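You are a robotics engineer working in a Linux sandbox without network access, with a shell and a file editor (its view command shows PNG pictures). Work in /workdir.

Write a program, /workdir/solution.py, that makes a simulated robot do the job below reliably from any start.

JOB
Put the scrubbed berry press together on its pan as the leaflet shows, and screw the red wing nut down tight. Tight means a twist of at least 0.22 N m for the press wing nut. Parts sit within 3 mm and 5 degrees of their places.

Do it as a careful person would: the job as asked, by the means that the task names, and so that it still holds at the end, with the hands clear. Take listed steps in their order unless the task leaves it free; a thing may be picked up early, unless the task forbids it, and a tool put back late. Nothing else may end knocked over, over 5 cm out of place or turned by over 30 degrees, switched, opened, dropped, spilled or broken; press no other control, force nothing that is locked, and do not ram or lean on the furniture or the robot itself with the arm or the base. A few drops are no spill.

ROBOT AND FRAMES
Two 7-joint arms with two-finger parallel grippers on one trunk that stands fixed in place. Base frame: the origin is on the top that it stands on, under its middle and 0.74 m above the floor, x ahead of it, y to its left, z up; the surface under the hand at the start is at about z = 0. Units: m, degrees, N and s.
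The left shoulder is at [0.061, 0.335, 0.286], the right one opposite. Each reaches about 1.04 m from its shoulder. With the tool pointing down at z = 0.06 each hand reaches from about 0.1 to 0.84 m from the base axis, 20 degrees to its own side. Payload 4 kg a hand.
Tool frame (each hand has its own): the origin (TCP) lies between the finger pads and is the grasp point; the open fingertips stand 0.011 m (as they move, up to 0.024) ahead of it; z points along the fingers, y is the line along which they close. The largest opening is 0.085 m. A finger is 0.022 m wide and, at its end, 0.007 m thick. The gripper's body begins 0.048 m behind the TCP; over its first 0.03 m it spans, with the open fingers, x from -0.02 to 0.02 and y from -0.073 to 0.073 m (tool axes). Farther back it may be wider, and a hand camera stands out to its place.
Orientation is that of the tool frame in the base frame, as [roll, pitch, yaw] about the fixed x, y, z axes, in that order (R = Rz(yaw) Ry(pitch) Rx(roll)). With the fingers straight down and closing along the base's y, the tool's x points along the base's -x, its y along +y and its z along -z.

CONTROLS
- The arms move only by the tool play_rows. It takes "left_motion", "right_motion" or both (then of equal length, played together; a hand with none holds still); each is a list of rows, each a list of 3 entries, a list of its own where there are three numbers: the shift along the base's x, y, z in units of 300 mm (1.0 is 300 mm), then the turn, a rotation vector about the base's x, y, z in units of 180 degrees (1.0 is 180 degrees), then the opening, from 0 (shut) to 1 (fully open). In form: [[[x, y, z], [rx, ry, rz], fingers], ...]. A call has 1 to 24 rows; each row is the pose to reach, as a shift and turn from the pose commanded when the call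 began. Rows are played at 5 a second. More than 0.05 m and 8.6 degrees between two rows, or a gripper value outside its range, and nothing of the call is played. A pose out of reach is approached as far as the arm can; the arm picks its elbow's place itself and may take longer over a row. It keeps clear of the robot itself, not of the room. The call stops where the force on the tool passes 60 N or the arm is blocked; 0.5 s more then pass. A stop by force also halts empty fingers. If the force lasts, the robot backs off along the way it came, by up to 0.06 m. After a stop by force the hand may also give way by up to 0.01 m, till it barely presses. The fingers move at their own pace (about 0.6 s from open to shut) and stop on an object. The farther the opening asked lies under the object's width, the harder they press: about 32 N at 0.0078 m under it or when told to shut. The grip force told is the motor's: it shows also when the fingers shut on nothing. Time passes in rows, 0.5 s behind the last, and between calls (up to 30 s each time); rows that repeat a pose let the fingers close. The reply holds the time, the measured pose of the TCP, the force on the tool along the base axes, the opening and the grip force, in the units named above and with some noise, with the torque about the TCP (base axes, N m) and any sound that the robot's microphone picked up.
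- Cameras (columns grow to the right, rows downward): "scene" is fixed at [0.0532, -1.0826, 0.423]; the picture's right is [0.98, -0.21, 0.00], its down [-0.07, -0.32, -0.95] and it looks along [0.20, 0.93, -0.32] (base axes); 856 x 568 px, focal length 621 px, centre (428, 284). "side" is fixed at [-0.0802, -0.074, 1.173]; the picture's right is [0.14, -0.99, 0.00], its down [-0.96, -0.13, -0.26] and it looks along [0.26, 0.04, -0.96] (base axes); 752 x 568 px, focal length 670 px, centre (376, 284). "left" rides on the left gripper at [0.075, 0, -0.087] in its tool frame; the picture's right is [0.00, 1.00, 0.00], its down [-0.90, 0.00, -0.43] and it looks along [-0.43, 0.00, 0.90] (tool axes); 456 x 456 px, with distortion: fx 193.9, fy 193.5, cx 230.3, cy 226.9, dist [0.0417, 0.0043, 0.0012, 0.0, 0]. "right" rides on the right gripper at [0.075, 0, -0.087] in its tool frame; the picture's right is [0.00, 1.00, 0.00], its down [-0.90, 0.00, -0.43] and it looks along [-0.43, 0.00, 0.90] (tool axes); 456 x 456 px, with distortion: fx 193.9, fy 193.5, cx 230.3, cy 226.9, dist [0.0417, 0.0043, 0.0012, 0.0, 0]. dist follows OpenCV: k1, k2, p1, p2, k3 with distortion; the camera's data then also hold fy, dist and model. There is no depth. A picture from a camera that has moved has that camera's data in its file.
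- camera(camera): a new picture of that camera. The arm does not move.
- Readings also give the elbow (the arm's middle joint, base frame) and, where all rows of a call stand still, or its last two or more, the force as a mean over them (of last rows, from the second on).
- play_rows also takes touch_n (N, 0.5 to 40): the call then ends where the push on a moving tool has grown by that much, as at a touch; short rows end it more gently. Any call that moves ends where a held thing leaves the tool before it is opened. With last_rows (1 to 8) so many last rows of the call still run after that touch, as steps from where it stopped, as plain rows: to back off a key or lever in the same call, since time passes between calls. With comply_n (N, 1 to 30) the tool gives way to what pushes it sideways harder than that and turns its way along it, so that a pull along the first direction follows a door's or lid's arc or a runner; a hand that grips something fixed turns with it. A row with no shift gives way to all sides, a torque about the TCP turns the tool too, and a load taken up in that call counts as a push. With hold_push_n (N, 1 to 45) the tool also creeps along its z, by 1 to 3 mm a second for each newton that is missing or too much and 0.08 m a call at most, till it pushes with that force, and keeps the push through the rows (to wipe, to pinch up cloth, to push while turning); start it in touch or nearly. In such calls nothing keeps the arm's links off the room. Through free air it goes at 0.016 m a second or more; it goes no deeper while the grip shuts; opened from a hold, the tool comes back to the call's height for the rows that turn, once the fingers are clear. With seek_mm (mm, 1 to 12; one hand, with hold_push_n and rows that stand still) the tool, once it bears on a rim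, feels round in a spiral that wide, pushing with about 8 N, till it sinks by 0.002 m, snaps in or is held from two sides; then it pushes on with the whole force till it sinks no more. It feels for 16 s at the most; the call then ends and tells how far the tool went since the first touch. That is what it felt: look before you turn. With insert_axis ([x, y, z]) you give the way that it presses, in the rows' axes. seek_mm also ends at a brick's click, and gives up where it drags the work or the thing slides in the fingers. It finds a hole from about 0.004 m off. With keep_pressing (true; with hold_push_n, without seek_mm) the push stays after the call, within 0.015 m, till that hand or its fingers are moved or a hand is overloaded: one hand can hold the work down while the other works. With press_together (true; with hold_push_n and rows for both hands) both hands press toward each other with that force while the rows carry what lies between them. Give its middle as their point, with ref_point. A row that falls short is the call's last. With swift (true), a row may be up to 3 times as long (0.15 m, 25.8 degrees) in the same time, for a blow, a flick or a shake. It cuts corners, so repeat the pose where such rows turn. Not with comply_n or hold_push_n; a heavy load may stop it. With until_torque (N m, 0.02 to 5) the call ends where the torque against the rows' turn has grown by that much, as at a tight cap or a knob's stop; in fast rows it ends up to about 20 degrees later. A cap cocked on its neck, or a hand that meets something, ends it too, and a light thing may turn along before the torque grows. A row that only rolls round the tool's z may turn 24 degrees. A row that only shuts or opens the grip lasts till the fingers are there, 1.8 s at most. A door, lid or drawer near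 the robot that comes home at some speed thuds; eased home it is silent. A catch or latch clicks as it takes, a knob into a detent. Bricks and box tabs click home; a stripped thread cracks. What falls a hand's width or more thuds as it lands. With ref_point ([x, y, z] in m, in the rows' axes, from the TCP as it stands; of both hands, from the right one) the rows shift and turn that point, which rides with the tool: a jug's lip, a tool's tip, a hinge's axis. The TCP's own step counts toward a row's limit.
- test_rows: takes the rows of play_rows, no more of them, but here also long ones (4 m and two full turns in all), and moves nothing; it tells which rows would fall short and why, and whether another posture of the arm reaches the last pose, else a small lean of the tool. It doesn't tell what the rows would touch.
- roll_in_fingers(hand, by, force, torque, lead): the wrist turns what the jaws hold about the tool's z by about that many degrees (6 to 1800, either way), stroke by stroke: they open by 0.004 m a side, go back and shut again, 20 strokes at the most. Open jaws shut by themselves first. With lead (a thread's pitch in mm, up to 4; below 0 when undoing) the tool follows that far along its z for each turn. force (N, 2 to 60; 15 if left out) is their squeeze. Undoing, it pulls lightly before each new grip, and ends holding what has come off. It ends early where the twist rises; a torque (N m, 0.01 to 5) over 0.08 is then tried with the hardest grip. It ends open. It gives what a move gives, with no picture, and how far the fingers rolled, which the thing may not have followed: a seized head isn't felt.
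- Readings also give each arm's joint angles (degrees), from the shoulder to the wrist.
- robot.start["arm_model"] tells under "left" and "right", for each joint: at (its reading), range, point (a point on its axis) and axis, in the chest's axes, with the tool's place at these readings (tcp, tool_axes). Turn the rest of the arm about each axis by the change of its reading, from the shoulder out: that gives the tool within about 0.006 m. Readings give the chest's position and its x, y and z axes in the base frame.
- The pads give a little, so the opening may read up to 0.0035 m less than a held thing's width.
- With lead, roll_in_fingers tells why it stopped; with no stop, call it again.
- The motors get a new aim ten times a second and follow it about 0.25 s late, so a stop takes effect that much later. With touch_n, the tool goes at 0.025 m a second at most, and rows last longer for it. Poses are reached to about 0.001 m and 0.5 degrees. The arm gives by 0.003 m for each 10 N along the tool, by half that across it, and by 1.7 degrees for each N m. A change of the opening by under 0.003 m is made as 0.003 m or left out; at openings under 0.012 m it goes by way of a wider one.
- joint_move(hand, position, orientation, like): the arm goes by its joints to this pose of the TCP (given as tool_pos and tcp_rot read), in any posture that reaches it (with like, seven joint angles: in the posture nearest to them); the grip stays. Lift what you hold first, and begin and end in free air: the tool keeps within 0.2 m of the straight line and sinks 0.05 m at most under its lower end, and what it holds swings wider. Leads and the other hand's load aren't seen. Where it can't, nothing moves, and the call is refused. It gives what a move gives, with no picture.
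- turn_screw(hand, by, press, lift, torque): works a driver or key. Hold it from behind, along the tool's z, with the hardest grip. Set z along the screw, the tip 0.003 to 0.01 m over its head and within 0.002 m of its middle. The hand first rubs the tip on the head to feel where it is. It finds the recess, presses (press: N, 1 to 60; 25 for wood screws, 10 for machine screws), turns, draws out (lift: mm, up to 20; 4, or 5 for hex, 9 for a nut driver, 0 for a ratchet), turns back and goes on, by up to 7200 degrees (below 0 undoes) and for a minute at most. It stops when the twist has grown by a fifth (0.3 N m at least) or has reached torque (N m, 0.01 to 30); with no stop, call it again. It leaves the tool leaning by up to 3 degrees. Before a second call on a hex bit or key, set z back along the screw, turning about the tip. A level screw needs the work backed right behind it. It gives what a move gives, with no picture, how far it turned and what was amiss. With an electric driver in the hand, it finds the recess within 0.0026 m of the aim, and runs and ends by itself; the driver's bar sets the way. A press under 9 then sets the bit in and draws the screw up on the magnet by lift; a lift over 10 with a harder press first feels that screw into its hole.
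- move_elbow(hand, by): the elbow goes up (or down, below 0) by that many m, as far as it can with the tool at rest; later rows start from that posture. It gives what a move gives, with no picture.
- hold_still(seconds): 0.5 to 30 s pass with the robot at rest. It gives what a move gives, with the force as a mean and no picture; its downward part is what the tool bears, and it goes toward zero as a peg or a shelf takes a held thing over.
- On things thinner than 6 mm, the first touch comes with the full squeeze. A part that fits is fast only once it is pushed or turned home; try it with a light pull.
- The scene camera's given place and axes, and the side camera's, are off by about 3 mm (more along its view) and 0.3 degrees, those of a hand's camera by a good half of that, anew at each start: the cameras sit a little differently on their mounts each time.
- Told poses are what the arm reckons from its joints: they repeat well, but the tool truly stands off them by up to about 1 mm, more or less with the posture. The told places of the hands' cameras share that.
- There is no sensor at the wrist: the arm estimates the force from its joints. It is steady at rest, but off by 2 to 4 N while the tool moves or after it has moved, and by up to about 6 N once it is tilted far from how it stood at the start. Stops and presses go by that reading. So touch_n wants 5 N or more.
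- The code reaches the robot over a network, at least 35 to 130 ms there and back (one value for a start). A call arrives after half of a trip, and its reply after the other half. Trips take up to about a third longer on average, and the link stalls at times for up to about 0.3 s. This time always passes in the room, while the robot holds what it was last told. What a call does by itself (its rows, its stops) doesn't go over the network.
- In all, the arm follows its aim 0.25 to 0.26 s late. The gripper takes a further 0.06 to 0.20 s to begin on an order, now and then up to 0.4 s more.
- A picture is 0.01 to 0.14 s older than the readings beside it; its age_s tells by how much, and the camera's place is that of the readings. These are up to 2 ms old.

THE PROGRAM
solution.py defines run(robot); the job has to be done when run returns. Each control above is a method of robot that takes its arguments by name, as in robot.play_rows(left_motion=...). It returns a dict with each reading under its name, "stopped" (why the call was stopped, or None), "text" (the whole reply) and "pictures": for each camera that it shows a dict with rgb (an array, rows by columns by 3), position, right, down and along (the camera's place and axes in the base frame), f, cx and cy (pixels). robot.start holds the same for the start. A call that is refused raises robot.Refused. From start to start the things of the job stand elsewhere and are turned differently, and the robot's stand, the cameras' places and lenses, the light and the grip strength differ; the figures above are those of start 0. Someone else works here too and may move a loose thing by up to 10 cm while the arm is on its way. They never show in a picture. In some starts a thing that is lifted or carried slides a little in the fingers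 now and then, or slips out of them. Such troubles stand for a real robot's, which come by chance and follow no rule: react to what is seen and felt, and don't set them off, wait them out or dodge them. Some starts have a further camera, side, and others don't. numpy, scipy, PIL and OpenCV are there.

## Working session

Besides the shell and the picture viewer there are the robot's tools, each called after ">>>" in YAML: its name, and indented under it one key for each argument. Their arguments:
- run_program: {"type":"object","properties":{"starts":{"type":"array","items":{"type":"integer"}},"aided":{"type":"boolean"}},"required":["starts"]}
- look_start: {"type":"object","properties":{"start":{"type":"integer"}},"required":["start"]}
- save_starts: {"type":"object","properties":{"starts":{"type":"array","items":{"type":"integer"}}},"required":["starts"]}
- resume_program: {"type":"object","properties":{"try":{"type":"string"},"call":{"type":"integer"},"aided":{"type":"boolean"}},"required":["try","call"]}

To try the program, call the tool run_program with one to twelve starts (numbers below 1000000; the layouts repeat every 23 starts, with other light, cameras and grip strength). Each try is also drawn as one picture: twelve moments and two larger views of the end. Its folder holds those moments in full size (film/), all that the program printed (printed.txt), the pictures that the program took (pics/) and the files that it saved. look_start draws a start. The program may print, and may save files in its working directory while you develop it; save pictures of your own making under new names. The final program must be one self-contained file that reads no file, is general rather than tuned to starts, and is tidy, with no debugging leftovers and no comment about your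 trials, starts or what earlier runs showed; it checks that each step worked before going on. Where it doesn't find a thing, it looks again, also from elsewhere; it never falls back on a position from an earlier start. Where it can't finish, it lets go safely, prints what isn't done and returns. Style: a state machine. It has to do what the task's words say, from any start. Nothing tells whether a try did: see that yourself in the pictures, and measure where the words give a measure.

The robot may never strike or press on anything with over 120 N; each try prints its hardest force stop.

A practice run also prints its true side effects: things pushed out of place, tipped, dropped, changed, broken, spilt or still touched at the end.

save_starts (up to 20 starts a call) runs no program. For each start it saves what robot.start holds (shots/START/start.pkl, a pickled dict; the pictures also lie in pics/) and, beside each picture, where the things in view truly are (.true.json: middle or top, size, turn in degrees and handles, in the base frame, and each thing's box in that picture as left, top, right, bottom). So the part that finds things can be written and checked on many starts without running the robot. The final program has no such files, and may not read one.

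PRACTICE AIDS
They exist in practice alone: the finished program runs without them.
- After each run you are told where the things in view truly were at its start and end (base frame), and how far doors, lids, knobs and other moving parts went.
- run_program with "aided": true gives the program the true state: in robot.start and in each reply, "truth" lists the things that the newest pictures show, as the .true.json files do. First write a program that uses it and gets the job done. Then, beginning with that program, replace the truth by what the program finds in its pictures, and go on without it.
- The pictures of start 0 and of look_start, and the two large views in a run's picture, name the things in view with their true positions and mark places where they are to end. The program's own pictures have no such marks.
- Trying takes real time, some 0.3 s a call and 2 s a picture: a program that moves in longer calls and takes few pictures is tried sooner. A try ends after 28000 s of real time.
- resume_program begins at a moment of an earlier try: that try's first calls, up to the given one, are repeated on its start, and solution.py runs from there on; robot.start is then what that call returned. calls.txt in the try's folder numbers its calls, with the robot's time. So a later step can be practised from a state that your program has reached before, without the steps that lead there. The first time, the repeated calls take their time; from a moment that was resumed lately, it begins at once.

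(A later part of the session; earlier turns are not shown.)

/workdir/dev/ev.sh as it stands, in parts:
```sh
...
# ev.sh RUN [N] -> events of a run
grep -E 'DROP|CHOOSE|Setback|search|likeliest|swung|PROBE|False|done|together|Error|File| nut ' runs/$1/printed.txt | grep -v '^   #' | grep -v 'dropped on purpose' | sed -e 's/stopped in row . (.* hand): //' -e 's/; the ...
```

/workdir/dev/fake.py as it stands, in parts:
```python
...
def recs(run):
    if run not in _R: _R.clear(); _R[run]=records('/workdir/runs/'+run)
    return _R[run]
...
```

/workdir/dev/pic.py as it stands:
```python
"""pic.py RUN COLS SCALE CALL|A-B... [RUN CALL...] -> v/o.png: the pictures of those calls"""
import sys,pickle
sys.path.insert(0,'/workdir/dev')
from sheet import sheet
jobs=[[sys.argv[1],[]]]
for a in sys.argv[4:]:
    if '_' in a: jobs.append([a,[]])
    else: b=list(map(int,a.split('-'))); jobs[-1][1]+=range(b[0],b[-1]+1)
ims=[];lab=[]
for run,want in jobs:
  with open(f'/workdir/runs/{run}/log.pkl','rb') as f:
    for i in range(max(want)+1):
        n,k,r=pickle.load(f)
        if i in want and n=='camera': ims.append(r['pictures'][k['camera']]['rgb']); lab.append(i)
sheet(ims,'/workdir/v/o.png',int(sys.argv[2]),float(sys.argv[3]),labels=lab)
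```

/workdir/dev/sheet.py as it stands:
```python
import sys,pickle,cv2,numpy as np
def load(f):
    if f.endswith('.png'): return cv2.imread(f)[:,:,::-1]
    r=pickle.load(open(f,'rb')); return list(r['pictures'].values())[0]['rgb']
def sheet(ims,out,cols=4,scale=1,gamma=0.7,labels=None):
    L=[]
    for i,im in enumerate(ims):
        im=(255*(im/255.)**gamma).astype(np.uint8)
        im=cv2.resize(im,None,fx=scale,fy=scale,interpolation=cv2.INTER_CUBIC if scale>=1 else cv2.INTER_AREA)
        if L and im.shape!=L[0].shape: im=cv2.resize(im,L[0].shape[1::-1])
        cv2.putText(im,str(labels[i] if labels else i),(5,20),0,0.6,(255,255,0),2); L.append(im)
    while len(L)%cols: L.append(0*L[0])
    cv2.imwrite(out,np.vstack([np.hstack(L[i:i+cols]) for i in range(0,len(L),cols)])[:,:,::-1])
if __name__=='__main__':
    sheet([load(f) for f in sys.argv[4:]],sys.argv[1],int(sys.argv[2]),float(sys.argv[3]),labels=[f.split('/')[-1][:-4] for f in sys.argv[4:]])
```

```bash
cd /workdir; awk '/^@425 CHOOSE/,/^@530 CHOOSE/' runs/026_start37/printed.txt | grep -v "camera" | sed -e 's/ q \[.*\]//' -e 's/stopped in row//' | cut -c1-215 | sed -n '14,120p'
```

```text
   #438 816.1s(1270) joint r 0 {'like': [32, 37, -64, 82, -106, -24, -29]} [0.2958, 0.3757, 0.45] [-149.5, 59.5, -66.8] F [-2.1, 0.8, -0.5] T [-0.44, -0.42, -0.43] w 0.01 22.9   
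   #439 joint_move REFUSED it found no way there; nothing moved
   #440 818.0s(1272) play_ r 6  [0.2532, 0.3603, 0.5311] [-102.3, 58.3, 1.8] F [-2.8, 2.5, 0.3] T [-0.57, -0.15, -0.43] w 0.01 22.6   
   #441 821.0s(1275) joint r 0 {'like': [11, 36, -58, 87, -38, 60, -55]} [0.1799, 0.1931, 0.4186] [-131.9, 50.6, 12.5] F [-1.6, 0.6, 0.8] T [-0.4, -0.13, -0.36] w 0.01 22.8   
   #442 824.6s(1279) joint r 0 {'like': [30, 35, -55, 75, 16, 99, -38]} [0.2284, 0.0176, 0.3102] [-179.8, 19.8, 45.3] F [0.5, -0.4, 0.1] T [0.2, 0.13, -0.03] w 0.01 23.1   
   #443 825.9s(1280) play_ r 4  [0.2283, 0.0172, 0.2078] [-179.9, 20.0, 45.2] F [0.4, 0.7, -0.3] T [-0.21, 0.15, 0.09] w 0.01 23.0   
@444 inhand 5.5 err [-2.6, 0.7, -5.5] tilt 3
      pan [0.2, -0.2, 0.3]
   #445 827.5s(1282) play_ r 4  [0.2292, 0.0187, 0.192] [-179.9, 20.0, 45.2] F [1.2, -0.1, 0.4] T [0.03, 0.39, -0.09] w 0.01 23.2   
   #446 828.8s(1284) play_ r 4  [0.2284, 0.0175, 0.1916] [179.6, 19.9, 45.0] F [0.4, 0.1, 0.4] T [0.01, 0.15, 0.05] w 0.01 23.0   
   #447 830.2s(1285) play_ r 4  [0.2281, 0.0175, 0.1917] [-179.8, 19.5, 45.2] F [0.9, 0.9, 1.4] T [-0.04, 0.1, -0.02] w 0.01 22.4   
@448 inhand 0.0 err [-2.0, 0.3, -5.6] tilt 3
      pan [0.4, 0.1, 0.5]
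   #449 831.7s(1287) play_ r 4  [0.2281, 0.0181, 0.1817] [180.0, 20.3, 44.8] F [1.6, 0.6, 0.3] T [-0.17, 0.34, -0.02] w 0.01 22.9   
   #450 833.1s(1289) play_ r 4  [0.2296, 0.0178, 0.1823] [-179.8, 19.7, 45.3] F [0.8, -0.3, 0.5] T [0.06, 0.2, -0.07] w 0.01 22.6   
   #451 834.5s(1290) play_ r 4  [0.229, 0.0185, 0.1817] [180.0, 20.1, 44.8] F [1.0, 0.0, 0.9] T [0.2, 0.31, -0.08] w 0.01 22.7   
   #452 837.0s(1292) play_ r 10 {'touch_n': 7.0} [0.2289, 0.0186, 0.1681] [180.0, 20.1, 44.8] F [1.0, 0.1, 1.1] T [0.09, 0.36, -0.04] w 0.01 22.7   
   #453 838.2s(1294) play_ r 3 {'touch_n': 7.0} [0.2287, 0.0184, 0.1658] [179.9, 19.9, 44.8] F [0.8, -0.2, 1.1] T [0.04, 0.23, -0.07] w 0.01 22.8  3 (right hand): the force on the tool changed by as much as was aske
   #454 839.4s(1295) play_ r 5 {'touch_n': 7.0} [0.2286, 0.0186, 0.1658] [179.9, 19.9, 44.8] F [0.8, -0.4, 0.9] T [0.1, 0.23, -0.09] w 0.01 22.6  3 (right hand): the force on the tool changed by as much as was asked
@455 inhand 0.0 err [-2.7, 0.1, -5.5] tilt 3
      pan [0.0, 0.3, 0.5]
@455 PROBE 0.1658
   #456 840.3s(1296) play_ r 1  [0.2286, 0.0183, 0.179] [179.9, 19.9, 44.8] F [0.9, 0.1, -0.3] T [0.07, 0.22, -0.07] w 0.01 23.0   
   #457 841.7s(1298) play_ r 4  [0.23, 0.0192, 0.1787] [179.9, 19.9, 45.3] F [1.1, -0.1, 0.2] T [0.08, 0.26, -0.06] w 0.01 23.3   
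   #458 843.8s(1300) play_ r 8 {'touch_n': 7.0} [0.2305, 0.0193, 0.168] [179.9, 20.0, 45.3] F [0.7, 0.1, 0.3] T [0.03, 0.24, -0.07] w 0.01 23.2   
   #459 844.9s(1301) play_ r 3 {'touch_n': 7.0} [0.2303, 0.0194, 0.1657] [179.9, 20.0, 45.3] F [1.1, -0.1, 1.5] T [0.0, 0.28, -0.13] w 0.01 22.1  2 (right hand): the force on the tool changed by as much as was asked
   #460 846.1s(1302) play_ r 5 {'touch_n': 7.0} [0.2302, 0.0195, 0.1657] [179.9, 19.9, 45.3] F [1.1, 0.4, 1.3] T [-0.05, 0.26, -0.11] w 0.01 23.0  3 (right hand): the force on the tool changed by as much as was aske
@461 inhand 0.0 err [-3.0, -0.1, -5.6] tilt 3
      pan [-0.1, 0.3, 0.5]
@461 PROBE 0.1657
   #462 847.0s(1304) play_ r 1  [0.2301, 0.0188, 0.1791] [179.9, 19.9, 45.3] F [0.4, -0.3, -0.6] T [0.14, 0.35, -0.2] w 0.01 22.9   
   #463 848.4s(1305) play_ r 4  [0.2275, 0.0172, 0.179] [179.9, 20.0, 44.8] F [1.2, -0.1, 0.3] T [0.07, 0.39, 0.03] w 0.01 22.3   
   #464 850.5s(1308) play_ r 8 {'touch_n': 7.0} [0.2273, 0.0172, 0.1676] [179.9, 20.0, 44.8] F [0.5, -0.3, 0.2] T [0.17, 0.17, -0.08] w 0.01 22.7   
   #465 851.7s(1309) play_ r 3 {'touch_n': 7.0} [0.227, 0.0172, 0.1655] [179.9, 20.0, 44.8] F [0.7, 0.6, 0.7] T [0.04, 0.25, 0.02] w 0.01 22.8  3 (right hand): the force on the tool changed by as much as was asked; 
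   #466 852.9s(1310) play_ r 5 {'touch_n': 7.0} [0.227, 0.0173, 0.1655] [179.9, 19.9, 44.8] F [0.0, 0.3, 1.2] T [0.14, 0.06, 0.02] w 0.01 22.4  3 (right hand): the force on the tool changed by as much as was asked; 
@467 inhand 0.0 err [-1.9, -0.1, -5.8] tilt 3
      pan [0.1, 0.4, 0.4]
@467 PROBE 0.1655
   #468 853.8s(1312) play_ r 1  [0.2277, 0.0169, 0.1789] [179.9, 19.9, 44.8] F [0.3, 1.0, -1.5] T [-0.08, 0.39, -0.03] w 0.01 23.0   
   #469 855.2s(1314) play_ r 4  [0.2278, 0.019, 0.1785] [179.9, 20.0, 45.3] F [0.5, 0.0, -0.6] T [-0.11, 0.25, 0.1] w 0.01 23.0   
   #470 856.5s(1315) play_ r 4  [0.2277, 0.0195, 0.1795] [-179.8, 19.9, 45.1] F [0.2, -1.1, 0.2] T [0.23, 0.27, 0.03] w 0.01 22.6   
   #471 857.9s(1317) play_ r 4  [0.2273, 0.0192, 0.1783] [-179.8, 19.9, 45.1] F [0.5, -0.8, 0.5] T [0.19, 0.23, -0.01] w 0.01 22.7   
   #472 859.9s(1319) play_ r 7 {'touch_n': 7.0} [0.2276, 0.0189, 0.1686] [-179.8, 19.9, 45.1] F [1.4, 0.8, 0.4] T [0.01, 0.22, -0.22] w 0.01 22.7   
   #473 861.0s(1320) play_ r 3 {'touch_n': 7.0} [0.228, 0.0188, 0.1653] [179.9, 20.0, 44.9] F [1.2, -0.1, 1.7] T [0.08, 0.12, -0.05] w 0.01 23.3  3 (right hand): the force on the tool changed by as much as was asked
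   #474 862.2s(1322) play_ r 5 {'touch_n': 7.0} [0.2279, 0.0187, 0.1653] [179.9, 20.0, 45.0] F [2.1, 0.0, 1.7] T [-0.04, 0.3, -0.09] w 0.01 22.8  3 (right hand): the force on the tool changed by as much as was asked
@475 inhand 0.0 err [-3.2, -0.5, -6.0] tilt 3
      pan [0.0, 0.2, 0.4]
@475 PROBE 0.1653
   #476 863.1s(1324) play_ r 1  [0.2275, 0.0185, 0.1793] [180.0, 19.9, 45.0] F [0.9, 0.7, -1.0] T [-0.18, 0.34, -0.22] w 0.01 22.6   
   #477 864.5s(1325) play_ r 4  [0.2297, 0.0175, 0.1791] [180.0, 19.9, 45.0] F [0.4, 0.2, -0.3] T [0.07, 0.23, -0.04] w 0.01 22.7   
   #478 865.9s(1327) play_ r 4  [0.23, 0.0165, 0.1782] [-180.0, 20.0, 45.0] F [0.5, 0.7, 0.1] T [-0.08, 0.23, -0.22] w 0.01 23.0   
   #479 867.2s(1328) play_ r 4  [0.2299, 0.0163, 0.1796] [180.0, 19.7, 45.4] F [0.6, 0.3, 0.5] T [-0.09, 0.15, 0.03] w 0.01 23.4   
   #480 869.4s(1331) play_ r 8 {'touch_n': 7.0} [0.2295, 0.0174, 0.1676] [-179.9, 19.7, 45.4] F [0.0, 0.8, 0.5] T [-0.07, 0.35, -0.01] w 0.01 23.1   
   #481 870.5s(1332) play_ r 3 {'touch_n': 7.0} [0.229, 0.0174, 0.1654] [-179.9, 19.7, 45.4] F [-0.8, 0.4, 1.1] T [0.04, 0.09, 0.06] w 0.01 22.5  3 (right hand): the force on the tool changed by as much as was asked
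   #482 871.7s(1333) play_ r 5 {'touch_n': 7.0} [0.2291, 0.0173, 0.1654] [-179.8, 19.7, 45.4] F [-0.1, 0.5, 1.3] T [0.09, 0.12, 0.02] w 0.01 22.9  3 (right hand): the force on the tool changed by as much as was aske
@483 inhand 0.0 err [-3.0, -0.3, -5.9] tilt 4
      pan [-0.0, 0.3, 0.5]
@483 PROBE 0.1654
   #484 872.7s(1335) play_ r 1  [0.2295, 0.0163, 0.1793] [-179.9, 19.6, 45.3] F [1.1, -0.1, -0.6] T [-0.06, 0.37, -0.1] w 0.01 22.9   
   #485 874.0s(1337) play_ r 4  [0.2313, 0.0217, 0.1784] [-180.0, 20.2, 45.4] F [0.6, 0.2, 1.3] T [0.05, 0.26, -0.11] w 0.01 22.7   
   #486 875.4s(1338) play_ r 4  [0.232, 0.0205, 0.1784] [-179.8, 19.8, 44.9] F [-0.2, 0.7, 0.4] T [-0.07, 0.43, 0.08] w 0.01 22.8   
   #487 876.8s(1340) play_ r 4  [0.2312, 0.0208, 0.1797] [179.8, 19.8, 44.8] F [-0.6, 1.0, 1.0] T [-0.17, 0.18, -0.05] w 0.01 22.6   
   #488 878.9s(1343) play_ r 8 {'touch_n': 7.0} [0.2313, 0.0212, 0.1678] [179.9, 19.9, 44.9] F [-1.3, -0.9, 0.7] T [0.17, 0.32, -0.04] w 0.01 23.0   
   #489 880.0s(1345) play_ r 3 {'touch_n': 7.0} [0.2312, 0.0211, 0.1675] [179.9, 19.8, 44.8] F [-0.4, -0.4, -0.4] T [-0.01, 0.44, -0.17] w 0.01 22.8  3 (right hand): the force on the tool changed by as much as was a
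@490 inhand 0.0 err [-3.2, 0.2, -5.8] tilt 3
      pan [-0.0, 0.3, 0.6]
@490 PROBE 0.1675
   #491 881.0s(1347) play_ r 1  [0.2315, 0.0208, 0.1785] [179.8, 19.7, 44.8] F [0.0, 1.5, -0.2] T [-0.03, 0.25, 0.07] w 0.01 22.9   
   #492 882.3s(1348) play_ r 4  [0.2259, 0.0153, 0.1788] [-179.9, 20.0, 45.4] F [0.1, 0.6, -0.3] T [0.03, 0.14, -0.07] w 0.01 22.2   
   #493 884.5s(1351) play_ r 8 {'touch_n': 7.0} [0.2256, 0.0155, 0.1677] [-179.9, 20.1, 45.4] F [1.1, -0.2, 1.1] T [0.15, 0.28, -0.11] w 0.01 22.8   
   #494 885.7s(1352) play_ r 3 {'touch_n': 7.0} [0.2259, 0.0149, 0.1564] [-179.9, 20.1, 45.4] F [0.1, -0.4, 0.0] T [0.19, 0.2, -0.09] w 0.01 22.9   
@494 release stave off [-0.0, -0.2, -3.9]
   #495 887.0s(1354) play_ r 3  [0.2259, 0.0149, 0.1565] [-179.9, 20.1, 45.4] F [0.4, -0.1, 0.4] T [0.2, 0.17, -0.08] w 0.018 0.0   
   #496 888.6s(1355) play_ r 5  [0.226, 0.015, 0.1969] [-179.8, 20.0, 45.4] F [0.6, 0.3, -1.0] T [0.06, 0.26, -0.02] w 0.018 0.2   
   #497 889.6s(1356) play_ r 2  [0.226, 0.0147, 0.2272] [-179.8, 20.0, 45.4] F [1.5, 0.8, 0.0] T [0.02, 0.34, -0.27] w 0.0399 0.0   
@498 sight stave True [0.79, 69.0] [2.6, 2.5] err [-0.1, 0.0, 0.0] tilt 0
   #499 891.0s(1358) play_ r 3  [0.226, 0.0155, 0.3104] [-179.8, 20.0, 45.4] F [-0.4, 0.1, -0.7] T [-0.03, 0.2, -0.11] w 0.0399 0.0   
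@499 CHOOSE hoop 14 left grip 0 course 0.0 tilt 0 to tilt 0 cost 1.0 [389.0, 411.5] cpu 162
   #500 894.0s(1361) joint r 0 {'like': [16, 1, -24, 66, 6, 77, -34]} [0.4441, -0.0476, 0.586] [-162.0, -33.3, 0.2] F [-1.7, 0.8, 0.1] T [-0.36, -0.23, 0.02] w 0.0399 0.1   
   #501 896.9s(1363) joint r 0 {'like': [0, -30, 0, 55, 0, 55, -34]} [0.2874, -0.3284, 0.9892] [-72.6, -54.8, -104.2] F [-0.2, 5.4, 1.3] T [-0.29, 0.15, -0.33] w 0.0399 0.1   
   #502 901.2s(1366) joint l 0 {'like': [17, -4, 36, 74, -10, 68, -11]} [0.5321, 0.4449, 0.5838] [155.8, -36.7, 39.6] F [0.1, -3.3, -2.3] T [0.39, -0.41, 0.39] w 0.0399 0.0   
   #503 905.6s(1370) joint l 0 {'like': [33, 22, 72, 93, -21, 81, -83]} [0.4412, 0.4464, 0.3096] [-179.8, 0.0, 123.8] F [0.4, -0.6, -0.7] T [0.04, -0.04, -0.04] w 0.0399 0.0   
   #504 907.4s(1371) play_ l 6  [0.4407, 0.4468, 0.1346] [179.9, -0.2, 123.8] F [0.8, 0.1, -1.2] T [-0.09, 0.05, -0.06] w 0.0852 0.0   
@505 sight hoop True [0.83, 378.0] [0.6, 0.9] err [1.6, 0.4, 0.0] tilt 0
   #506 910.2s(1374) play_ l 10 {'touch_n': 7.0} [0.4418, 0.4479, 0.0926] [179.9, -0.2, 123.7] F [1.5, -1.1, -0.5] T [-0.04, 0.14, -0.01] w 0.024 0.1   
@507 sight hoop True [0.85, 384.0] [0.1, 0.1] err [1.8, 0.5, 0.0] tilt 0
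   #508 913.4s(1377) play_ l 11 {'touch_n': 7.0} [0.4416, 0.4479, 0.0483] [179.9, -0.2, 123.7] F [0.9, -1.4, -2.9] T [-0.06, 0.01, -0.02] w 0.024 0.0   
@509 sight hoop True [0.8, 350.0] [0.1, 0.0] err [1.8, 0.5, 0.0] tilt 0
   #510 915.5s(1380) play_ l 3  [0.4418, 0.4478, 0.0477] [179.9, -0.2, 123.8] F [1.1, -1.4, -3.0] T [-0.13, 0.04, 0.02] w 0.0041 19.7   
   #511 917.1s(1382) play_ l 5  [0.4423, 0.4477, 0.0886] [179.9, 0.1, 123.7] F [0.0, -0.4, -3.2] T [0.19, -0.1, 0.21] w 0.0036 19.6   
   #512 919.0s(1385) play_ l 6  [0.4412, 0.4478, 0.3103] [179.9, 0.1, 123.7] F [-0.7, -0.6, -4.1] T [0.09, -0.22, -0.05] w 0.0036 20.1   
   #513 921.4s(1387) joint l 0 {'like': [48, 21, 34, 86, -10, 80, -74]} [0.4543, 0.162, 0.2941] [-176.7, -1.1, 61.4] F [-1.0, 0.3, -2.9] T [-0.07, -0.27, 0.01] w 0.0036 19.5   
   #514 923.7s(1390) joint l 0 {'like': [64, 22, 0, 79, 0, 79, -64]} [0.265, -0.0884, 0.3097] [179.8, 0.0, 0.0] F [1.0, -1.6, -1.5] T [-0.02, 0.04, -0.03] w 0.0041 19.3   
   #515 924.8s(1392) play_ l 3  [0.265, -0.0882, 0.2378] [179.9, 0.0, 0.1] F [-0.6, -0.4, -3.4] T [-0.15, -0.13, -0.07] w 0.0041 19.7   
@516 inhand 24.5 err [0.4, -0.8, -5.5] tilt 5
      pan [-0.2, -0.1, 0.2]
   #517 926.4s(1394) play_ l 4  [0.266, -0.0886, 0.2403] [-179.9, -0.3, 0.1] F [-0.8, -0.2, -3.5] T [-0.12, -0.18, 0.08] w 0.0041 19.9   
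   #518 927.7s(1396) play_ l 4  [0.2661, -0.089, 0.2407] [-179.8, -0.3, 0.1] F [-1.8, -0.7, -4.0] T [-0.16, -0.21, -0.07] w 0.0041 19.7   
   #519 929.1s(1398) play_ l 4  [0.2655, -0.0889, 0.2399] [179.9, -0.3, 0.1] F [-1.6, -0.7, -3.7] T [-0.08, -0.24, -0.09] w 0.0041 19.1   
@520 inhand 1.0 err [0.2, -1.1, -6.4] tilt 5
      pan [-0.1, -0.3, 0.1]
   #521 930.6s(1400) play_ l 4  [0.2654, -0.0896, 0.2315] [179.8, 0.0, 0.4] F [-0.5, -0.6, -3.6] T [-0.09, 0.02, -0.15] w 0.0041 19.6   
   #522 932.0s(1401) play_ l 4  [0.2664, -0.0887, 0.2309] [-179.9, -0.3, 0.4] F [-0.5, -1.5, -3.2] T [0.21, -0.09, 0.03] w 0.0041 19.8   
   #523 933.4s(1403) play_ l 4  [0.266, -0.0895, 0.232] [179.9, -0.3, -0.1] F [-1.0, -1.7, -4.0] T [0.06, -0.21, -0.08] w 0.0041 19.9   
   #524 935.9s(1406) play_ l 10 {'touch_n': 7.0} [0.2655, -0.0896, 0.217] [-179.9, -0.3, -0.1] F [0.1, -1.8, -3.7] T [0.09, -0.03, -0.06] w 0.0041 19.8   
   #525 937.1s(1408) play_ l 3 {'touch_n': 7.0} [0.2655, -0.0893, 0.2018] [-179.7, -0.3, -0.1] F [-0.8, -0.9, -2.1] T [0.11, -0.24, -0.17] w 0.0041 19.9   
@525 release hoop off [-0.4, -0.2, -4.5]
```

View /workdir/runs/026_start37/film.png

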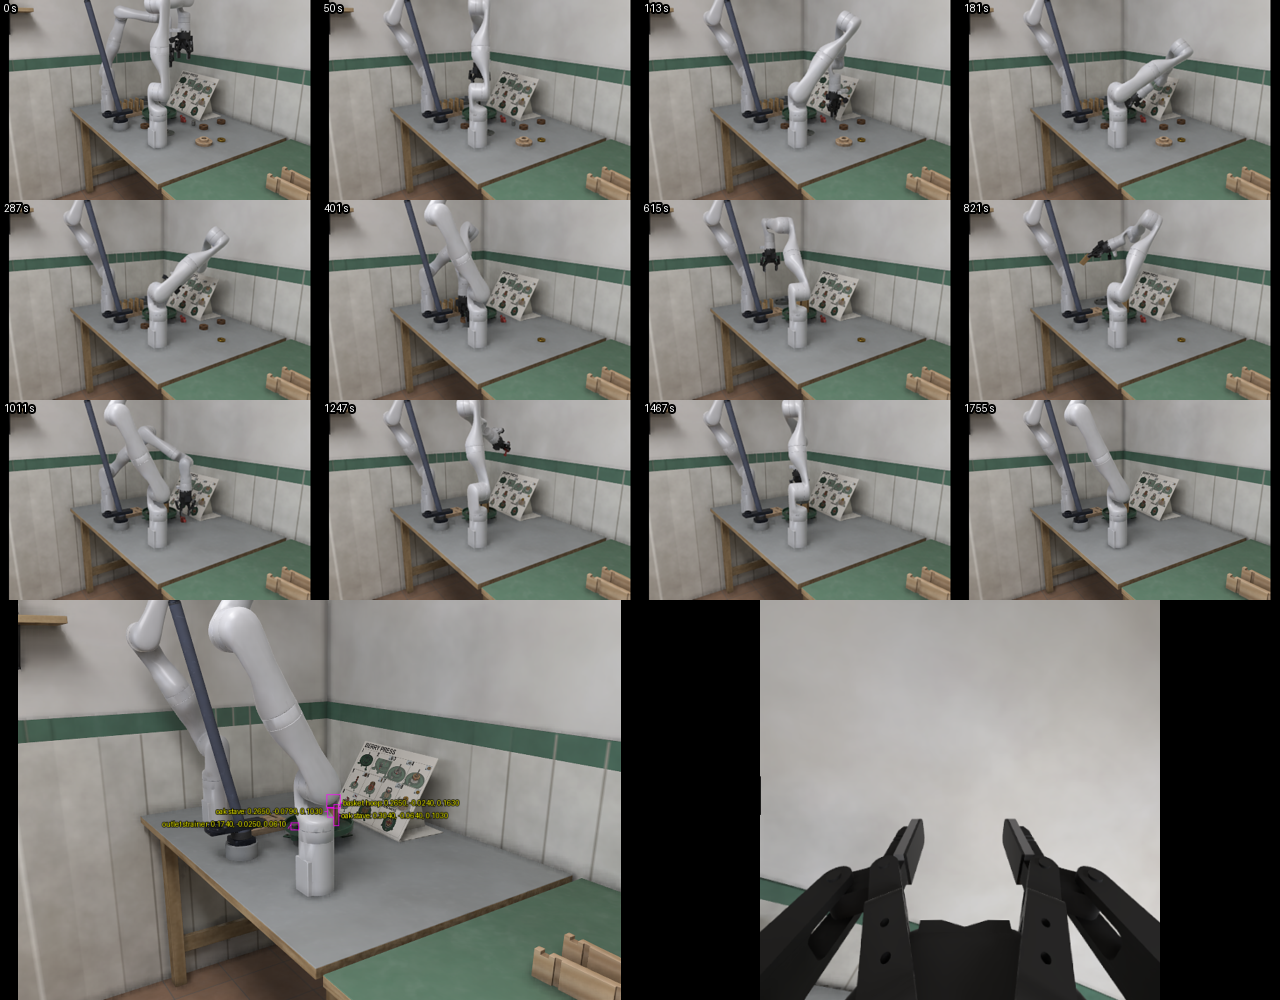

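```bash
cd /workdir; awk '/^@525 release/,/^@530 CHOOSE/' runs/026_start37/printed.txt | sed -e 's/ q \[.*\]//' | cut -c1-200; python3 dev/pic.py 026_start37 3 1 444 516 520 529 498 556; cat > /tmp/inh.py <<'EOF'
import re,glob,collections
rows=[]
for f in sorted(glob.glob('/workdir/runs/0*/printed.txt')):
    if int(f.split('/')[3][:3])<18: continue
    kind=None; first=True
    for l in open(f):
        m=re.match(r'@\d+ CHOOSE ([a-z ]+) (\d+|ASIDE) (\w+) grip (\d+) course \S+ tilt (\d+)',l)
        if m: kind=m.group(1); g=m.group(4); t0=int(m.group(5)); first=True
        m=re.match(r'@(\d+) inhand (\S+)(?: err \[(\S+), (\S+), (\S+)\] tilt (\d+))?',l)
        if m and kind and t0<4 and m.group(3):
            rows.append((kind,f.split('/')[3],int(m.group(1)),first,float(m.group(2)),*map(float,m.group(3,4,5,6)),g)); first=False
for k in sorted({r[0] for r in rows}):
    R=[r for r in rows if r[0]==k]; bad=[r for r in R if abs(r[4])>2.5 or abs(r[7])>2.5 or 2<=r[8]<=170]
    print(k,len(R),'first',sum(r[3] for r in R))
    for r in bad:
        if r[3] or abs(r[4])>2.5: print('    ',r[1],r[2],'slid',r[4],'err',r[5:8],'tilt',r[8],'grip',r[9])
EOF
python3 /tmp/inh.py
```

```text
@525 release hoop off [-0.4, -0.2, -4.5]
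   #526 938.4s(1409) play_ l 3  [0.2655, -0.0893, 0.2022] [179.9, 0.0, -0.1] F [-1.3, -1.2, -2.5] T [0.07, -0.4, -0.18] w 0.0121 0.0   
   #527 940.0s(1411) play_ l 5  [0.2655, -0.089, 0.2428] [179.8, -0.1, -0.1] F [-2.0, -0.6, -2.7] T [-0.09, -0.3, 0.04] w 0.0121 0.0   
   #528 941.0s(1411) play_ l 2  [0.2657, -0.0893, 0.2725] [179.8, -0.1, -0.1] F [-1.0, -1.2, -1.4] T [0.02, -0.17, 0.03] w 0.034 0.0   
   #529 camera {'camera': 'left'} 
@529 sight hoop True [0.55, 340.0] [0.0, 1.5] err [0.4, -0.5, -7.9] tilt 8
   #530 942.0s(1413) play_ l 1  [0.2657, -0.0889, 0.3108] [179.7, -0.1, -0.1] F [-1.4, -1.7, -1.6] T [0.17, -0.36, 0.09] w 0.034 0.0   
@530 CHOOSE collar 15 left grip 1 course 0.006 tilt 0 to tilt 0 cost 1.0 [374.1, -477.7] cpu 166
collar 80 first 40
drain plate 98 first 49
     019_start21 81 slid 5.5 err (0.0, 0.4, 0.5) tilt 2.0 grip 0
hoop 77 first 38
     018_start15 519 slid 23.0 err (-1.9, 1.5, -5.3) tilt 4.0 grip 3
     019_start21 459 slid 5.5 err (-0.4, 0.3, -0.0) tilt 0.0 grip 1
     019_start28 440 slid 5.5 err (1.1, 0.6, -0.5) tilt 1.0 grip 4
     023_start30 503 slid 5.5 err (0.4, -0.0, -0.8) tilt 1.0 grip 2
     026_start37 516 slid 24.5 err (0.4, -0.8, -5.5) tilt 5.0 grip 0
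press plate 83 first 40
     023_start30 166 slid 0.0 err (0.3, -0.4, 3.0) tilt 1.0 grip 0
     026_start37 124 slid 1.0 err (-0.1, 0.2, 1.5) tilt 2.0 grip 1
spacer 244 first 122
     019_start23 188 slid 0.0 err (1.3, 1.1, 1.0) tilt 2.0 grip 0
stave 630 first 312
     018_start15 461 slid 13.5 err (-0.2, 0.7, 1.2) tilt 0.0 grip 1
     019_start19 413 slid 0.0 err (-1.2, 0.4, 2.6) tilt 1.0 grip 1
     019_start19 470 slid 4.0 err (-0.7, -0.8, 0.1) tilt 0.0 grip 3
     019_start20 300 slid 3.0 err (-0.4, 0.3, -2.6) tilt 0.0 grip 2
     019_start21 218 slid 4.0 err (0.6, -0.3, -1.0) tilt 0.0 grip 0
     019_start24 318 slid 4.5 err (-0.1, 0.1, -0.4) tilt 0.0 grip 0
     019_start28 274 slid -0.5 err (-0.2, 0.2, 4.8) tilt 0.0 grip 0
     019_start28 278 slid 4.0 err (0.1, -0.7, 0.3) tilt 0.0 grip 0
     019_start28 410 slid 15.5 err (0.3, -0.4, -0.8) tilt 1.0 grip 1
     019_start30 318 slid 10.5 err (-1.0, -0.2, -0.2) tilt 0.0 grip 0
     019_start35 219 slid 5.5 err (-0.7, 0.5, -0.2) tilt 0.0 grip 0
     019_start35 325 slid 13.0 err (-1.6, -0.5, -1.1) tilt 1.0 grip 0
     019_start35 352 slid 6.0 err (-1.2, 0.1, -1.1) tilt 0.0 grip 0
     023_start0 349 slid 3.5 err (-0.4, 0.2, -0.2) tilt 0.0 grip 0
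     023_start0 473 slid 4.0 err (0.6, 0.4, -0.1) tilt 0.0 grip 0
     023_start19 408 slid 3.5 err (0.2, 0.1, -0.9) tilt 0.0 grip 1
     023_start35 422 slid 13.5 err (0.3, -0.1, -1.1) tilt 1.0 grip 0
     023_start8 303 slid 4.5 err (-0.3, -0.6, -0.7) tilt 0.0 grip 1
     023_start8 332 slid 5.0 err (0.7, 0.3, 0.0) tilt 1.0 grip 1
     026_start37 444 slid 5.5 err (-2.6, 0.7, -5.5) tilt 3.0 grip 1
     026_start42 364 slid 3.5 err (0.2, 0.0, -0.2) tilt 1.0 grip 1
     026_start42 420 slid 6.5 err (0.2, 0.6, -0.4) tilt 0.0 grip 1
     026_start42 474 slid 3.5 err (0.0, 0.4, 0.5) tilt 0.0 grip 3
     026_start43 405 slid 11.5 err (-0.1, 0.6, -11.7) tilt 0.0 grip 3
     026_start47 317 slid 5.5 err (0.2, 0.1, -1.8) tilt 0.0 grip 0
     026_start47 346 slid 5.5 err (0.3, 0.5, -1.0) tilt 0.0 grip 0
strainer 88 first 43
```

View /workdir/v/o.png

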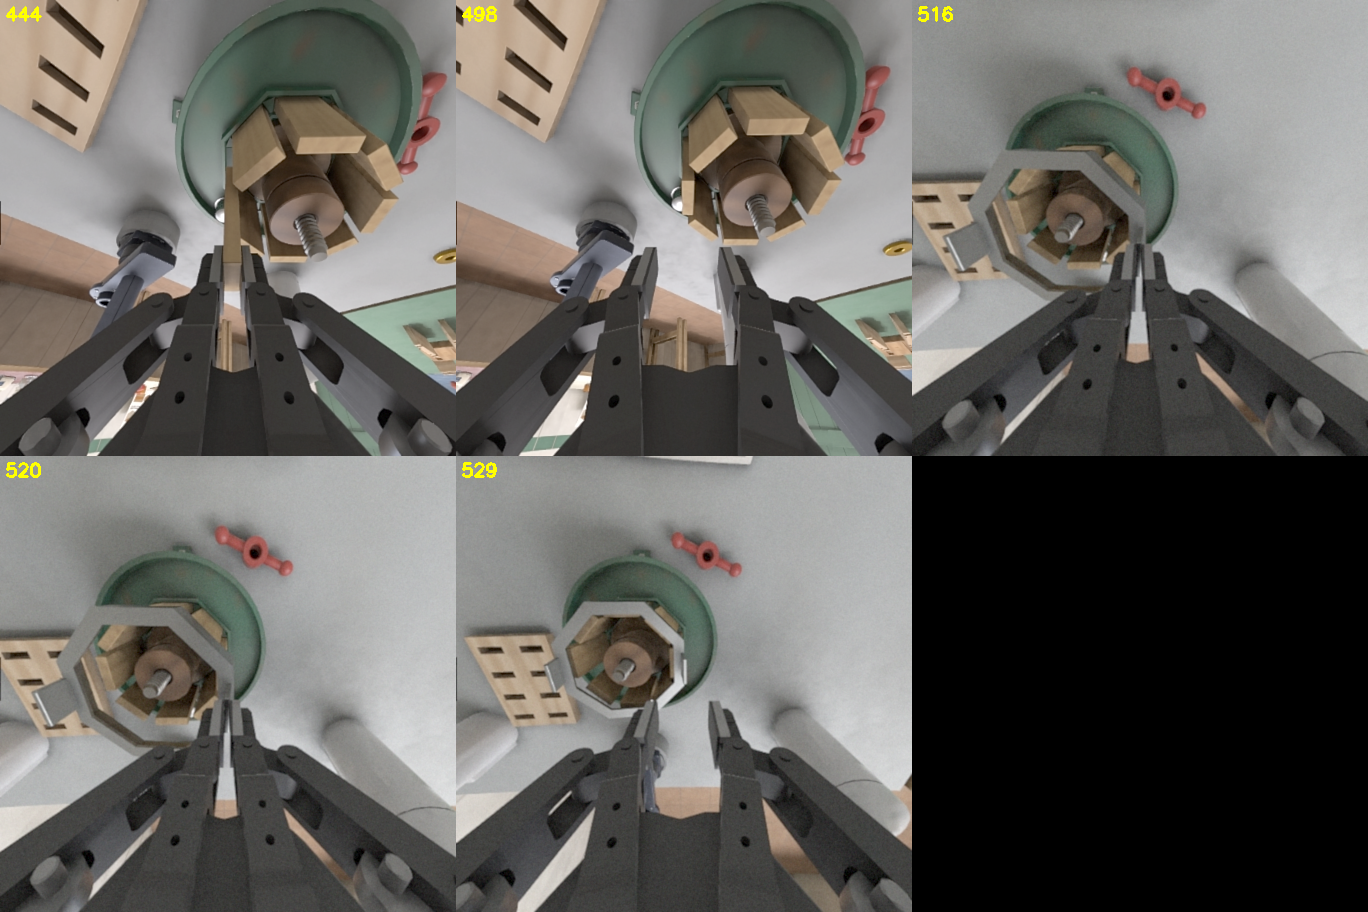

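```bash
cd /workdir; awk '/^@558 CHOOSE/,/^@604 CHOOSE/' runs/026_start37/printed.txt | grep -v camera | sed -e 's/ q \[.*\]//' -e 's/stopped in row//' | cut -c1-190 | sed -n '9,34p'; for f in runs/0{16,18,19,23,24,25,26}_start*/printed.txt; do s=${f#*start}; s=${s%%/*}; echo "L$((s%23)) ${f:5:3} s$s $(grep -m1 'found wing nut' $f | cut -d' ' -f5-) $(grep -m1 'CHOOSE wing' $f | sed -e 's/.*wing nut//' -e 's/ cpu.*//' -e 's/course.*cost//')"; done | sort -V | awk '{k=$1; if (k!=p) printf "\n"; printf "%s | ", $0; p=k}' | cut -c1-330
```

```text
@566 sight wing nut True [0.81, 160.0] [0.2, 0.2]
   #567 1016.3s(1506) play_ l 3  [0.3671, -0.1659, 0.0347] [-179.9, -0.1, 67.3] F [-0.3, -1.8, -1.7] T [-0.02, -0.16, -0.04] w 0.0177 22.3   
   #568 1017.9s(1508) play_ l 5  [0.3674, -0.1658, 0.0752] [-179.9, -0.1, 67.3] F [-1.0, 0.2, -4.2] T [-0.31, -0.28, -0.07] w 0.0177 22.6   
   #569 1019.6s(1510) play_ l 6  [0.367, -0.1655, 0.3096] [-179.8, -0.2, 67.3] F [-2.0, -0.7, -2.8] T [-0.12, -0.28, 0.05] w 0.018 22.5   
   #570 1025.6s(1517) joint l 0 {'like': [68, 58, 1, 12, 0, 110, -22]} [0.3071, -0.2721, 0.3085] [-179.8, 0.0, -45.0] F [-0.3, 0.2, -5.1] T [-0.25, -0.11, 0.02] w 0.018 22.5   
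   #571 1027.7s(1520) play_ l 7  [0.3095, -0.2778, 0.0921] [179.5, -1.2, -44.9] F [-0.5, -0.8, 19.8] T [0.05, -0.13, 0.04] w 0.0177 22.1   
@572 inhand 0.0
      pan [0.0, 0.0, 0.0]
   #573 1029.2s(1522) play_ l 6  [0.309, -0.2779, 0.092] [179.7, -0.7, -45.0] F [0.1, 0.9, 0.8] T [0.25, 0.04, 0.0] w 0.0172 22.7  4 (left hand): the force on the tool passed its limit at 63
Setback in carry:  4 (left hand): the force on the tool passed its limit at 63 N (the readings are from after the stop); the commanded pose is now the measured one
   #574 1032.8s(1527) play_ l 15  [0.3093, -0.2788, 0.31] [179.6, -0.9, -45.0] F [-0.7, -0.4, -6.7] T [-0.01, -0.26, -0.13] w 0.0172 22.6  {'stops so far': '1, the hardest at 63 N'} 
   #575 1033.7s(1529) joint l 0 {'like': [68, 58, 1, 12, 0, 110, -22]} [0.3074, -0.2721, 0.3101] [-180.0, -0.4, -45.0] F [-0.4, 0.3, -5.8] T [-0.06, 0.0, -0.07] w 0.0172 22.6  {'stops so far
   #576 1035.8s(1532) play_ l 7  [0.3085, -0.2751, 0.0923] [179.9, -0.6, -45.0] F [-2.1, 5.4, 21.2] T [0.14, 0.03, 0.04] w 0.0172 22.9  {'stops so far': '1, the hardest at 63 N'} 
@577 inhand 0.0
      pan [0.0, 0.0, 0.0]
   #578 1037.3s(1534) play_ l 6  [0.3099, -0.2768, 0.0921] [180.0, 0.3, -45.0] F [-1.9, 0.5, -0.2] T [0.0, -0.31, 0.04] w 0.0172 22.8  4 (left hand): the force on the tool passed its limit a
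Setback in carry:  4 (left hand): the force on the tool passed its limit at 65 N (the readings are from after the stop); the commanded pose is now the measured one
   #579 1043.3s(1543) play_ l 15  [0.3098, -0.2765, 0.3092] [179.9, -0.1, -44.9] F [-2.1, -1.3, -3.5] T [0.08, -0.44, -0.1] w 0.0172 22.9  {'stops so far': '2, the hardest at 65 N'} 
   #580 1046.1s(1547) joint l 0 {'like': [68, 61, -32, 7, 32, 113, -23]} [0.2996, -0.2812, 0.315] [-179.1, -1.3, -47.8] F [0.1, -0.1, -2.5] T [-0.09, -0.08, -0.07] w 0.0172 22.8  {'stops so 
   #581 1049.0s(1551) joint l 0 {'like': [68, 58, 1, 12, 0, 110, -22]} [0.3075, -0.2725, 0.3101] [-179.9, 0.0, -45.2] F [0.0, -0.7, -4.9] T [-0.13, -0.16, -0.06] w 0.0172 23.0  {'stops so fa
   #582 1051.0s(1555) play_ l 7  [0.3084, -0.2749, 0.0924] [179.9, -0.3, -45.2] F [-3.1, 3.4, 19.8] T [0.13, -0.11, -0.05] w 0.0172 23.0  {'stops so far': '2, the hardest at 65 N'} 
@583 inhand 0.0
      pan [0.0, 0.0, 0.0]
   #584 1053.4s(1558) play_ l 6  [0.3128, -0.2876, 0.0842] [178.6, -2.1, -44.8] F [-0.5, 0.0, -3.0] T [-0.28, -0.16, 0.11] w 0.0304 22.3  6 (left hand): the arm was blocked; the commanded po
Setback in carry:  6 (left hand): the arm was blocked; the commanded pose is now the measured one
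   #585 1054.6s(1560) play_ l 3  [0.3131, -0.2872, 0.0821] [178.6, -2.1, -44.8] F [-1.2, 0.8, -3.1] T [-0.18, -0.31, 0.03] w 0.0304 22.8  {'stops so far': '3, the hardest at 65 N'} 

L0 016 s0 [[0.498, -0.398]]  | L0 019 s23 [[0.497, -0.397]]  16 right grip 0  0.7 [497.4, -396.9] | L0 023 s0 [[0.498, -0.398]]  ASIDE right grip 6  0.7 [498.3, -397.9] | L0 024 s0 [[0.499, -0.398]]  16 right grip 0  0.7 [498.8, -397.8] | L0 025 s0 [[0.498, -0.398]]  16 right grip 0  0.7 [498.4, -397.6] | L0 026 s46 [[0.498, -0.
L1 016 s1 [[0.419, -0.63]]  16 right grip 0 slant 0 cost 0.7 [419.2, -630.5] | L1 019 s24 [[0.42, -0.63]]  16 right grip 0  0.6 [420.3, -630.5] | L1 026 s47 [[0.42, -0.63]]  16 right grip 0  0.6 [420.3, -629.9] | 
L2 016 s2 [[0.465, -0.121]]  16 left grip 0 slant 0 cost 0.8 [464.6, -121.0] | L2 019 s25 [[0.463, -0.122]]  16 left grip 0  0.8 [462.9, -121.8] | L2 023 s2 [[0.465, -0.121]]  ASIDE right grip 0  0.6 [464.8, -120.9] | L2 026 s48 [[0.464, -0.122]]  16 left grip 0  0.8 [464.0, -122.2] | 
L3 018 s3 [[0.549, -0.391]]  16 right grip 0  0.6 [548.7, -390.5] | 
L4 018 s4 [[0.53, -0.221]]  16 right grip 0  0.7 [530.2, -221.3] | 
L5 016 s5 [[0.508, -0.31]]  16 right grip 0 slant 0 cost 0.7 [508.2, -310.1] | L5 019 s28 [[0.509, -0.31]]  16 right grip 0  0.7 [509.0, -310.3] | 
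L6 016 s6 [[0.49, -0.231]]  16 right grip 0 slant 0 cost 0.7 [490.4, -231.1] | L6 023 s6 [[0.49, -0.231]]  ASIDE right grip 2  0.7 [490.0, -231.3] | L6 024 s6 [[0.491, -0.231]]  16 right grip 0  0.7 [490.6, -230.9] | L6 025 s6 [[0.49, -0.231]]  16 right grip 0  0.7 [490.1, -230.9] | 
L7 016 s7 [[0.557, -0.398]]  | L7 019 s30 [[0.557, -0.398]]  | L7 023 s30 [[0.557, -0.398]]  ASIDE right grip 2  0.8 [557.2, -398.0] | 
L8 016 s8 [[0.364, -0.17]]  | L8 019 s31 [[0.363, -0.169]]  ASIDE left grip 15  0.7 [362.9, -169.2] | L8 023 s8 [[0.363, -0.17]]  ASIDE right grip 8  1.0 [363.4, -169.7] | L8 024 s8 [[0.363, -0.169]]  ASIDE right grip 9  0.7 [363.4, -169.3] | L8 025 s8 [[0.363, -0.17]]  ASIDE right grip 5  1.4 [363.2, -169.6] | 
L9 018 s9 [[0.39, -0.329]]  16 right grip 0  0.9 [389.7, -328.9] | 
L10 018 s10 [[0.47, -0.138]]  ASIDE right grip 2  1.1 [470.2, -138.4] | 
L11 018 s11 [[0.494, -0.35]]  16 right grip 0  0.6 [493.6, -350.1] | 
L12 016 s12 [[0.508, -0.334]]  16 right grip 0 slant 0 cost 0.6 [507.6, -334.5] | L12 019 s35 [[0.508, -0.336]]  | L12 023 s35 [[0.508, -0.336]]  ASIDE right grip 3  1.1 [507.6, -335.6] | L12 024 s12 [[0.508, -0.334]]  16 right grip 0  0.6 [507.6, -334.0] | L12 024 s35 [[0.508, -0.335]]  16 right grip 0  0.6 [507.6, -335.2] | L1
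L13 016 s13 [[0.338, -0.102]]  16 left grip 0 slant 0 cost 0.7 [338.0, -101.7] | L13 019 s36 [[0.338, -0.102]]  16 right grip 0  0.8 [338.0, -102.0] | 
L14 016 s14 [[0.384, -0.124]]  | L14 023 s14 [[0.384, -0.124]]  ASIDE right grip 15  0.9 [384.5, -123.8] | L14 026 s37 [[0.384, -0.123]]  ASIDE left grip 7  0.9 [384.3, -122.9] | 
L15 018 s15 [[0.518, -0.184]]  16 right grip 0  0.7 [517.6, -183.8] | L15 026 s38 [[0.518, -0.184]]  16 right grip 0  0.7 [518.4, -184.0] | 
L16 018 s16 [[0.456, -0.479]]  16 right grip 0  0.6 [455.6, -479.1] | L16 026 s39 [[0.455, -0.478]]  16 right grip 0  0.7 [455.4, -478.1] | 
L17 018 s17 [[0.553, -0.077]]  16 right grip 0  0.6 [553.1, -77.3] | L17 026 s40 [[0.553, -0.077]]  16 right grip 0  0.6 [553.2, -77.1] | 
L18 018 s18 [[0.224, -0.394]]  ASIDE right grip 3  0.9 [224.4, -394.5] | L18 026 s41 [[0.224, -0.394]]  ASIDE right grip 3  0.9 [224.1, -393.9] | 
L19 018 s19 [[0.369, 0.012]]  | L19 019 s19 [[0.37, 0.012]]  ASIDE left grip 1  1.0 [369.8, 11.8] | L19 023 s19 [[0.37, 0.012]]  ASIDE left grip 4  0.9 [369.7, 11.9] | L19 024 s19 [[0.37, 0.012]]  ASIDE right grip 1  1.1 [369.7, 11.7] | L19 025 s19 [[0.37, 0.012]]  ASIDE right grip 1  1.2 [369.7, 11.7] | L19 026 s42 [[0.37, 0.01
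L20 019 s20 [[0.571, -0.014]]  16 left grip 0  0.9 [571.0, -14.4] | L20 026 s43 [[0.571, -0.014]]  16 right grip 0  0.8 [571.5, -14.1] | 
L21 019 s21 [[0.564, -0.219]]  16 right grip 0  0.6 [563.6, -219.0] | L21 026 s44 [[0.564, -0.221]]  16 right grip 0  0.6 [563.5, -220.5] | 
L22 019 s22 [[0.558, -0.38]]  16 right grip 0  0.7 [558.5, -380.1] | L22 026 s45 [[0.558, -0.379]]  16 right grip 0  0.7 [557.9, -379.4] | 
```

```bash
cd /workdir; awk '/^@279 CHOOSE/,/^@300 likeliest/' runs/026_start46/printed.txt | sed -e 's/ q \[.*\]//' -e 's/stopped in row//' | cut -c1-170 | sed -n '8,30p'; python3 dev/pic.py 026_start46 2 1.4 294 296 298 300; cd dev; python3 - <<'EOF'
from fake import *
R=recs('026_start46')
for t in R[300][2]['truth']:
    if t['name']=='oak stave' and t['tilt']>1: print({k:v for k,v in t.items() if k!='box'})
EOF
```

```text
   #285 camera {'camera': 'right'} 
@285 sight stave True [0.66, 96.0] [0.1, 0.1] err [0.5, -0.3, -0.5] tilt 0
   #286 557.1s(967) play_ r 11 {'touch_n': 7.0} [0.1882, 0.0751, 0.108] [-179.8, -0.1, 82.4] F [1.7, 0.0, 0.0] T [0.01, 0.28, -0.01] w 0.0307 0.0   
   #287 camera {'camera': 'right'} 
@287 sight stave True [0.78, 96.0] [-0.1, -0.1] err [0.4, -0.3, -0.5] tilt 0
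   #288 559.6s(970) play_ r 3  [0.1883, 0.0753, 0.1083] [-179.9, -0.1, 82.4] F [1.6, 0.2, 0.0] T [0.0, 0.29, -0.01] w 0.01 22.0   
   #289 561.4s(972) play_ r 5  [0.1881, 0.0753, 0.1483] [-179.9, -0.2, 82.4] F [0.6, 1.1, -0.7] T [-0.01, -0.01, -0.06] w 0.0 18.0  5 (right hand): the held thing left th
Setback in grasp:  5 (right hand): the held thing left the tool; the commanded pose is now the measured one
   #290 562.8s(974) play_ r 3  [0.188, 0.0753, 0.1482] [-179.9, -0.2, 82.4] F [0.9, 0.9, -0.7] T [0.02, 0.02, -0.06] w 0.0181 0.1   
   #291 565.6s(976) play_ r 11  [0.1884, 0.0751, 0.3103] [-179.9, -0.2, 82.4] F [0.9, -1.1, -0.6] T [0.21, 0.04, 0.06] w 0.0181 0.1   
   #292 567.6s(977) joint r 0 {'like': [24, 25, -50, 96, 18, 58, 12]} [0.2721, 0.0755, 0.2497] [-179.9, -9.8, 89.8] F [1.7, -0.7, -0.9] T [0.03, 0.25, 0.04] w 0.0181 0.1 
   #293 569.5s(978) play_ r 3  [0.2721, 0.0755, 0.25] [-179.9, -9.8, 89.8] F [1.8, -1.1, -0.8] T [0.1, 0.21, 0.01] w 0.0851 0.1   
   #294 camera {'camera': 'right'} 
   #295 571.4s(980) joint r 0 {'like': [37, 25, -50, 96, 15, 60, 30]} [0.1605, 0.1087, 0.2495] [179.8, -9.6, 119.9] F [1.8, -0.8, -0.3] T [0.11, 0.22, 0.02] w 0.0851 0.1 
   #296 camera {'camera': 'right'} 
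   #297 575.9s(984) joint r 0 {'like': [28, 21, -50, 101, 7, 68, 100]} [0.1637, 0.0205, 0.2501] [-179.8, -10.1, 179.8] F [0.3, 0.3, -1.6] T [0.01, 0.03, -0.01] w 0.0851 0
   #298 camera {'camera': 'right'} 
   #299 577.7s(986) joint r 0 {'like': [15, 29, -50, 91, 14, 75, 114]} [0.3034, -0.0045, 0.2498] [179.8, -10.1, -179.7] F [0.8, -0.1, -0.7] T [-0.02, 0.24, 0.06] w 0.0851
   #300 camera {'camera': 'right'} 
@300 found stave []
@300 likeliest [(0.4, 534, 18), (0.35, 461, 13), (0.3, 532, 36), (0.24, 368, 1), (0.24, 321, 9)]
{'name': 'oak stave', 'centre': [0.194, 0.087, 0.06], 'size': [0.036, 0.01, 0.095], 'yaw': -97.0, 'tilt': 19, 'foot_top_z': [0.009, 0.111]}
```

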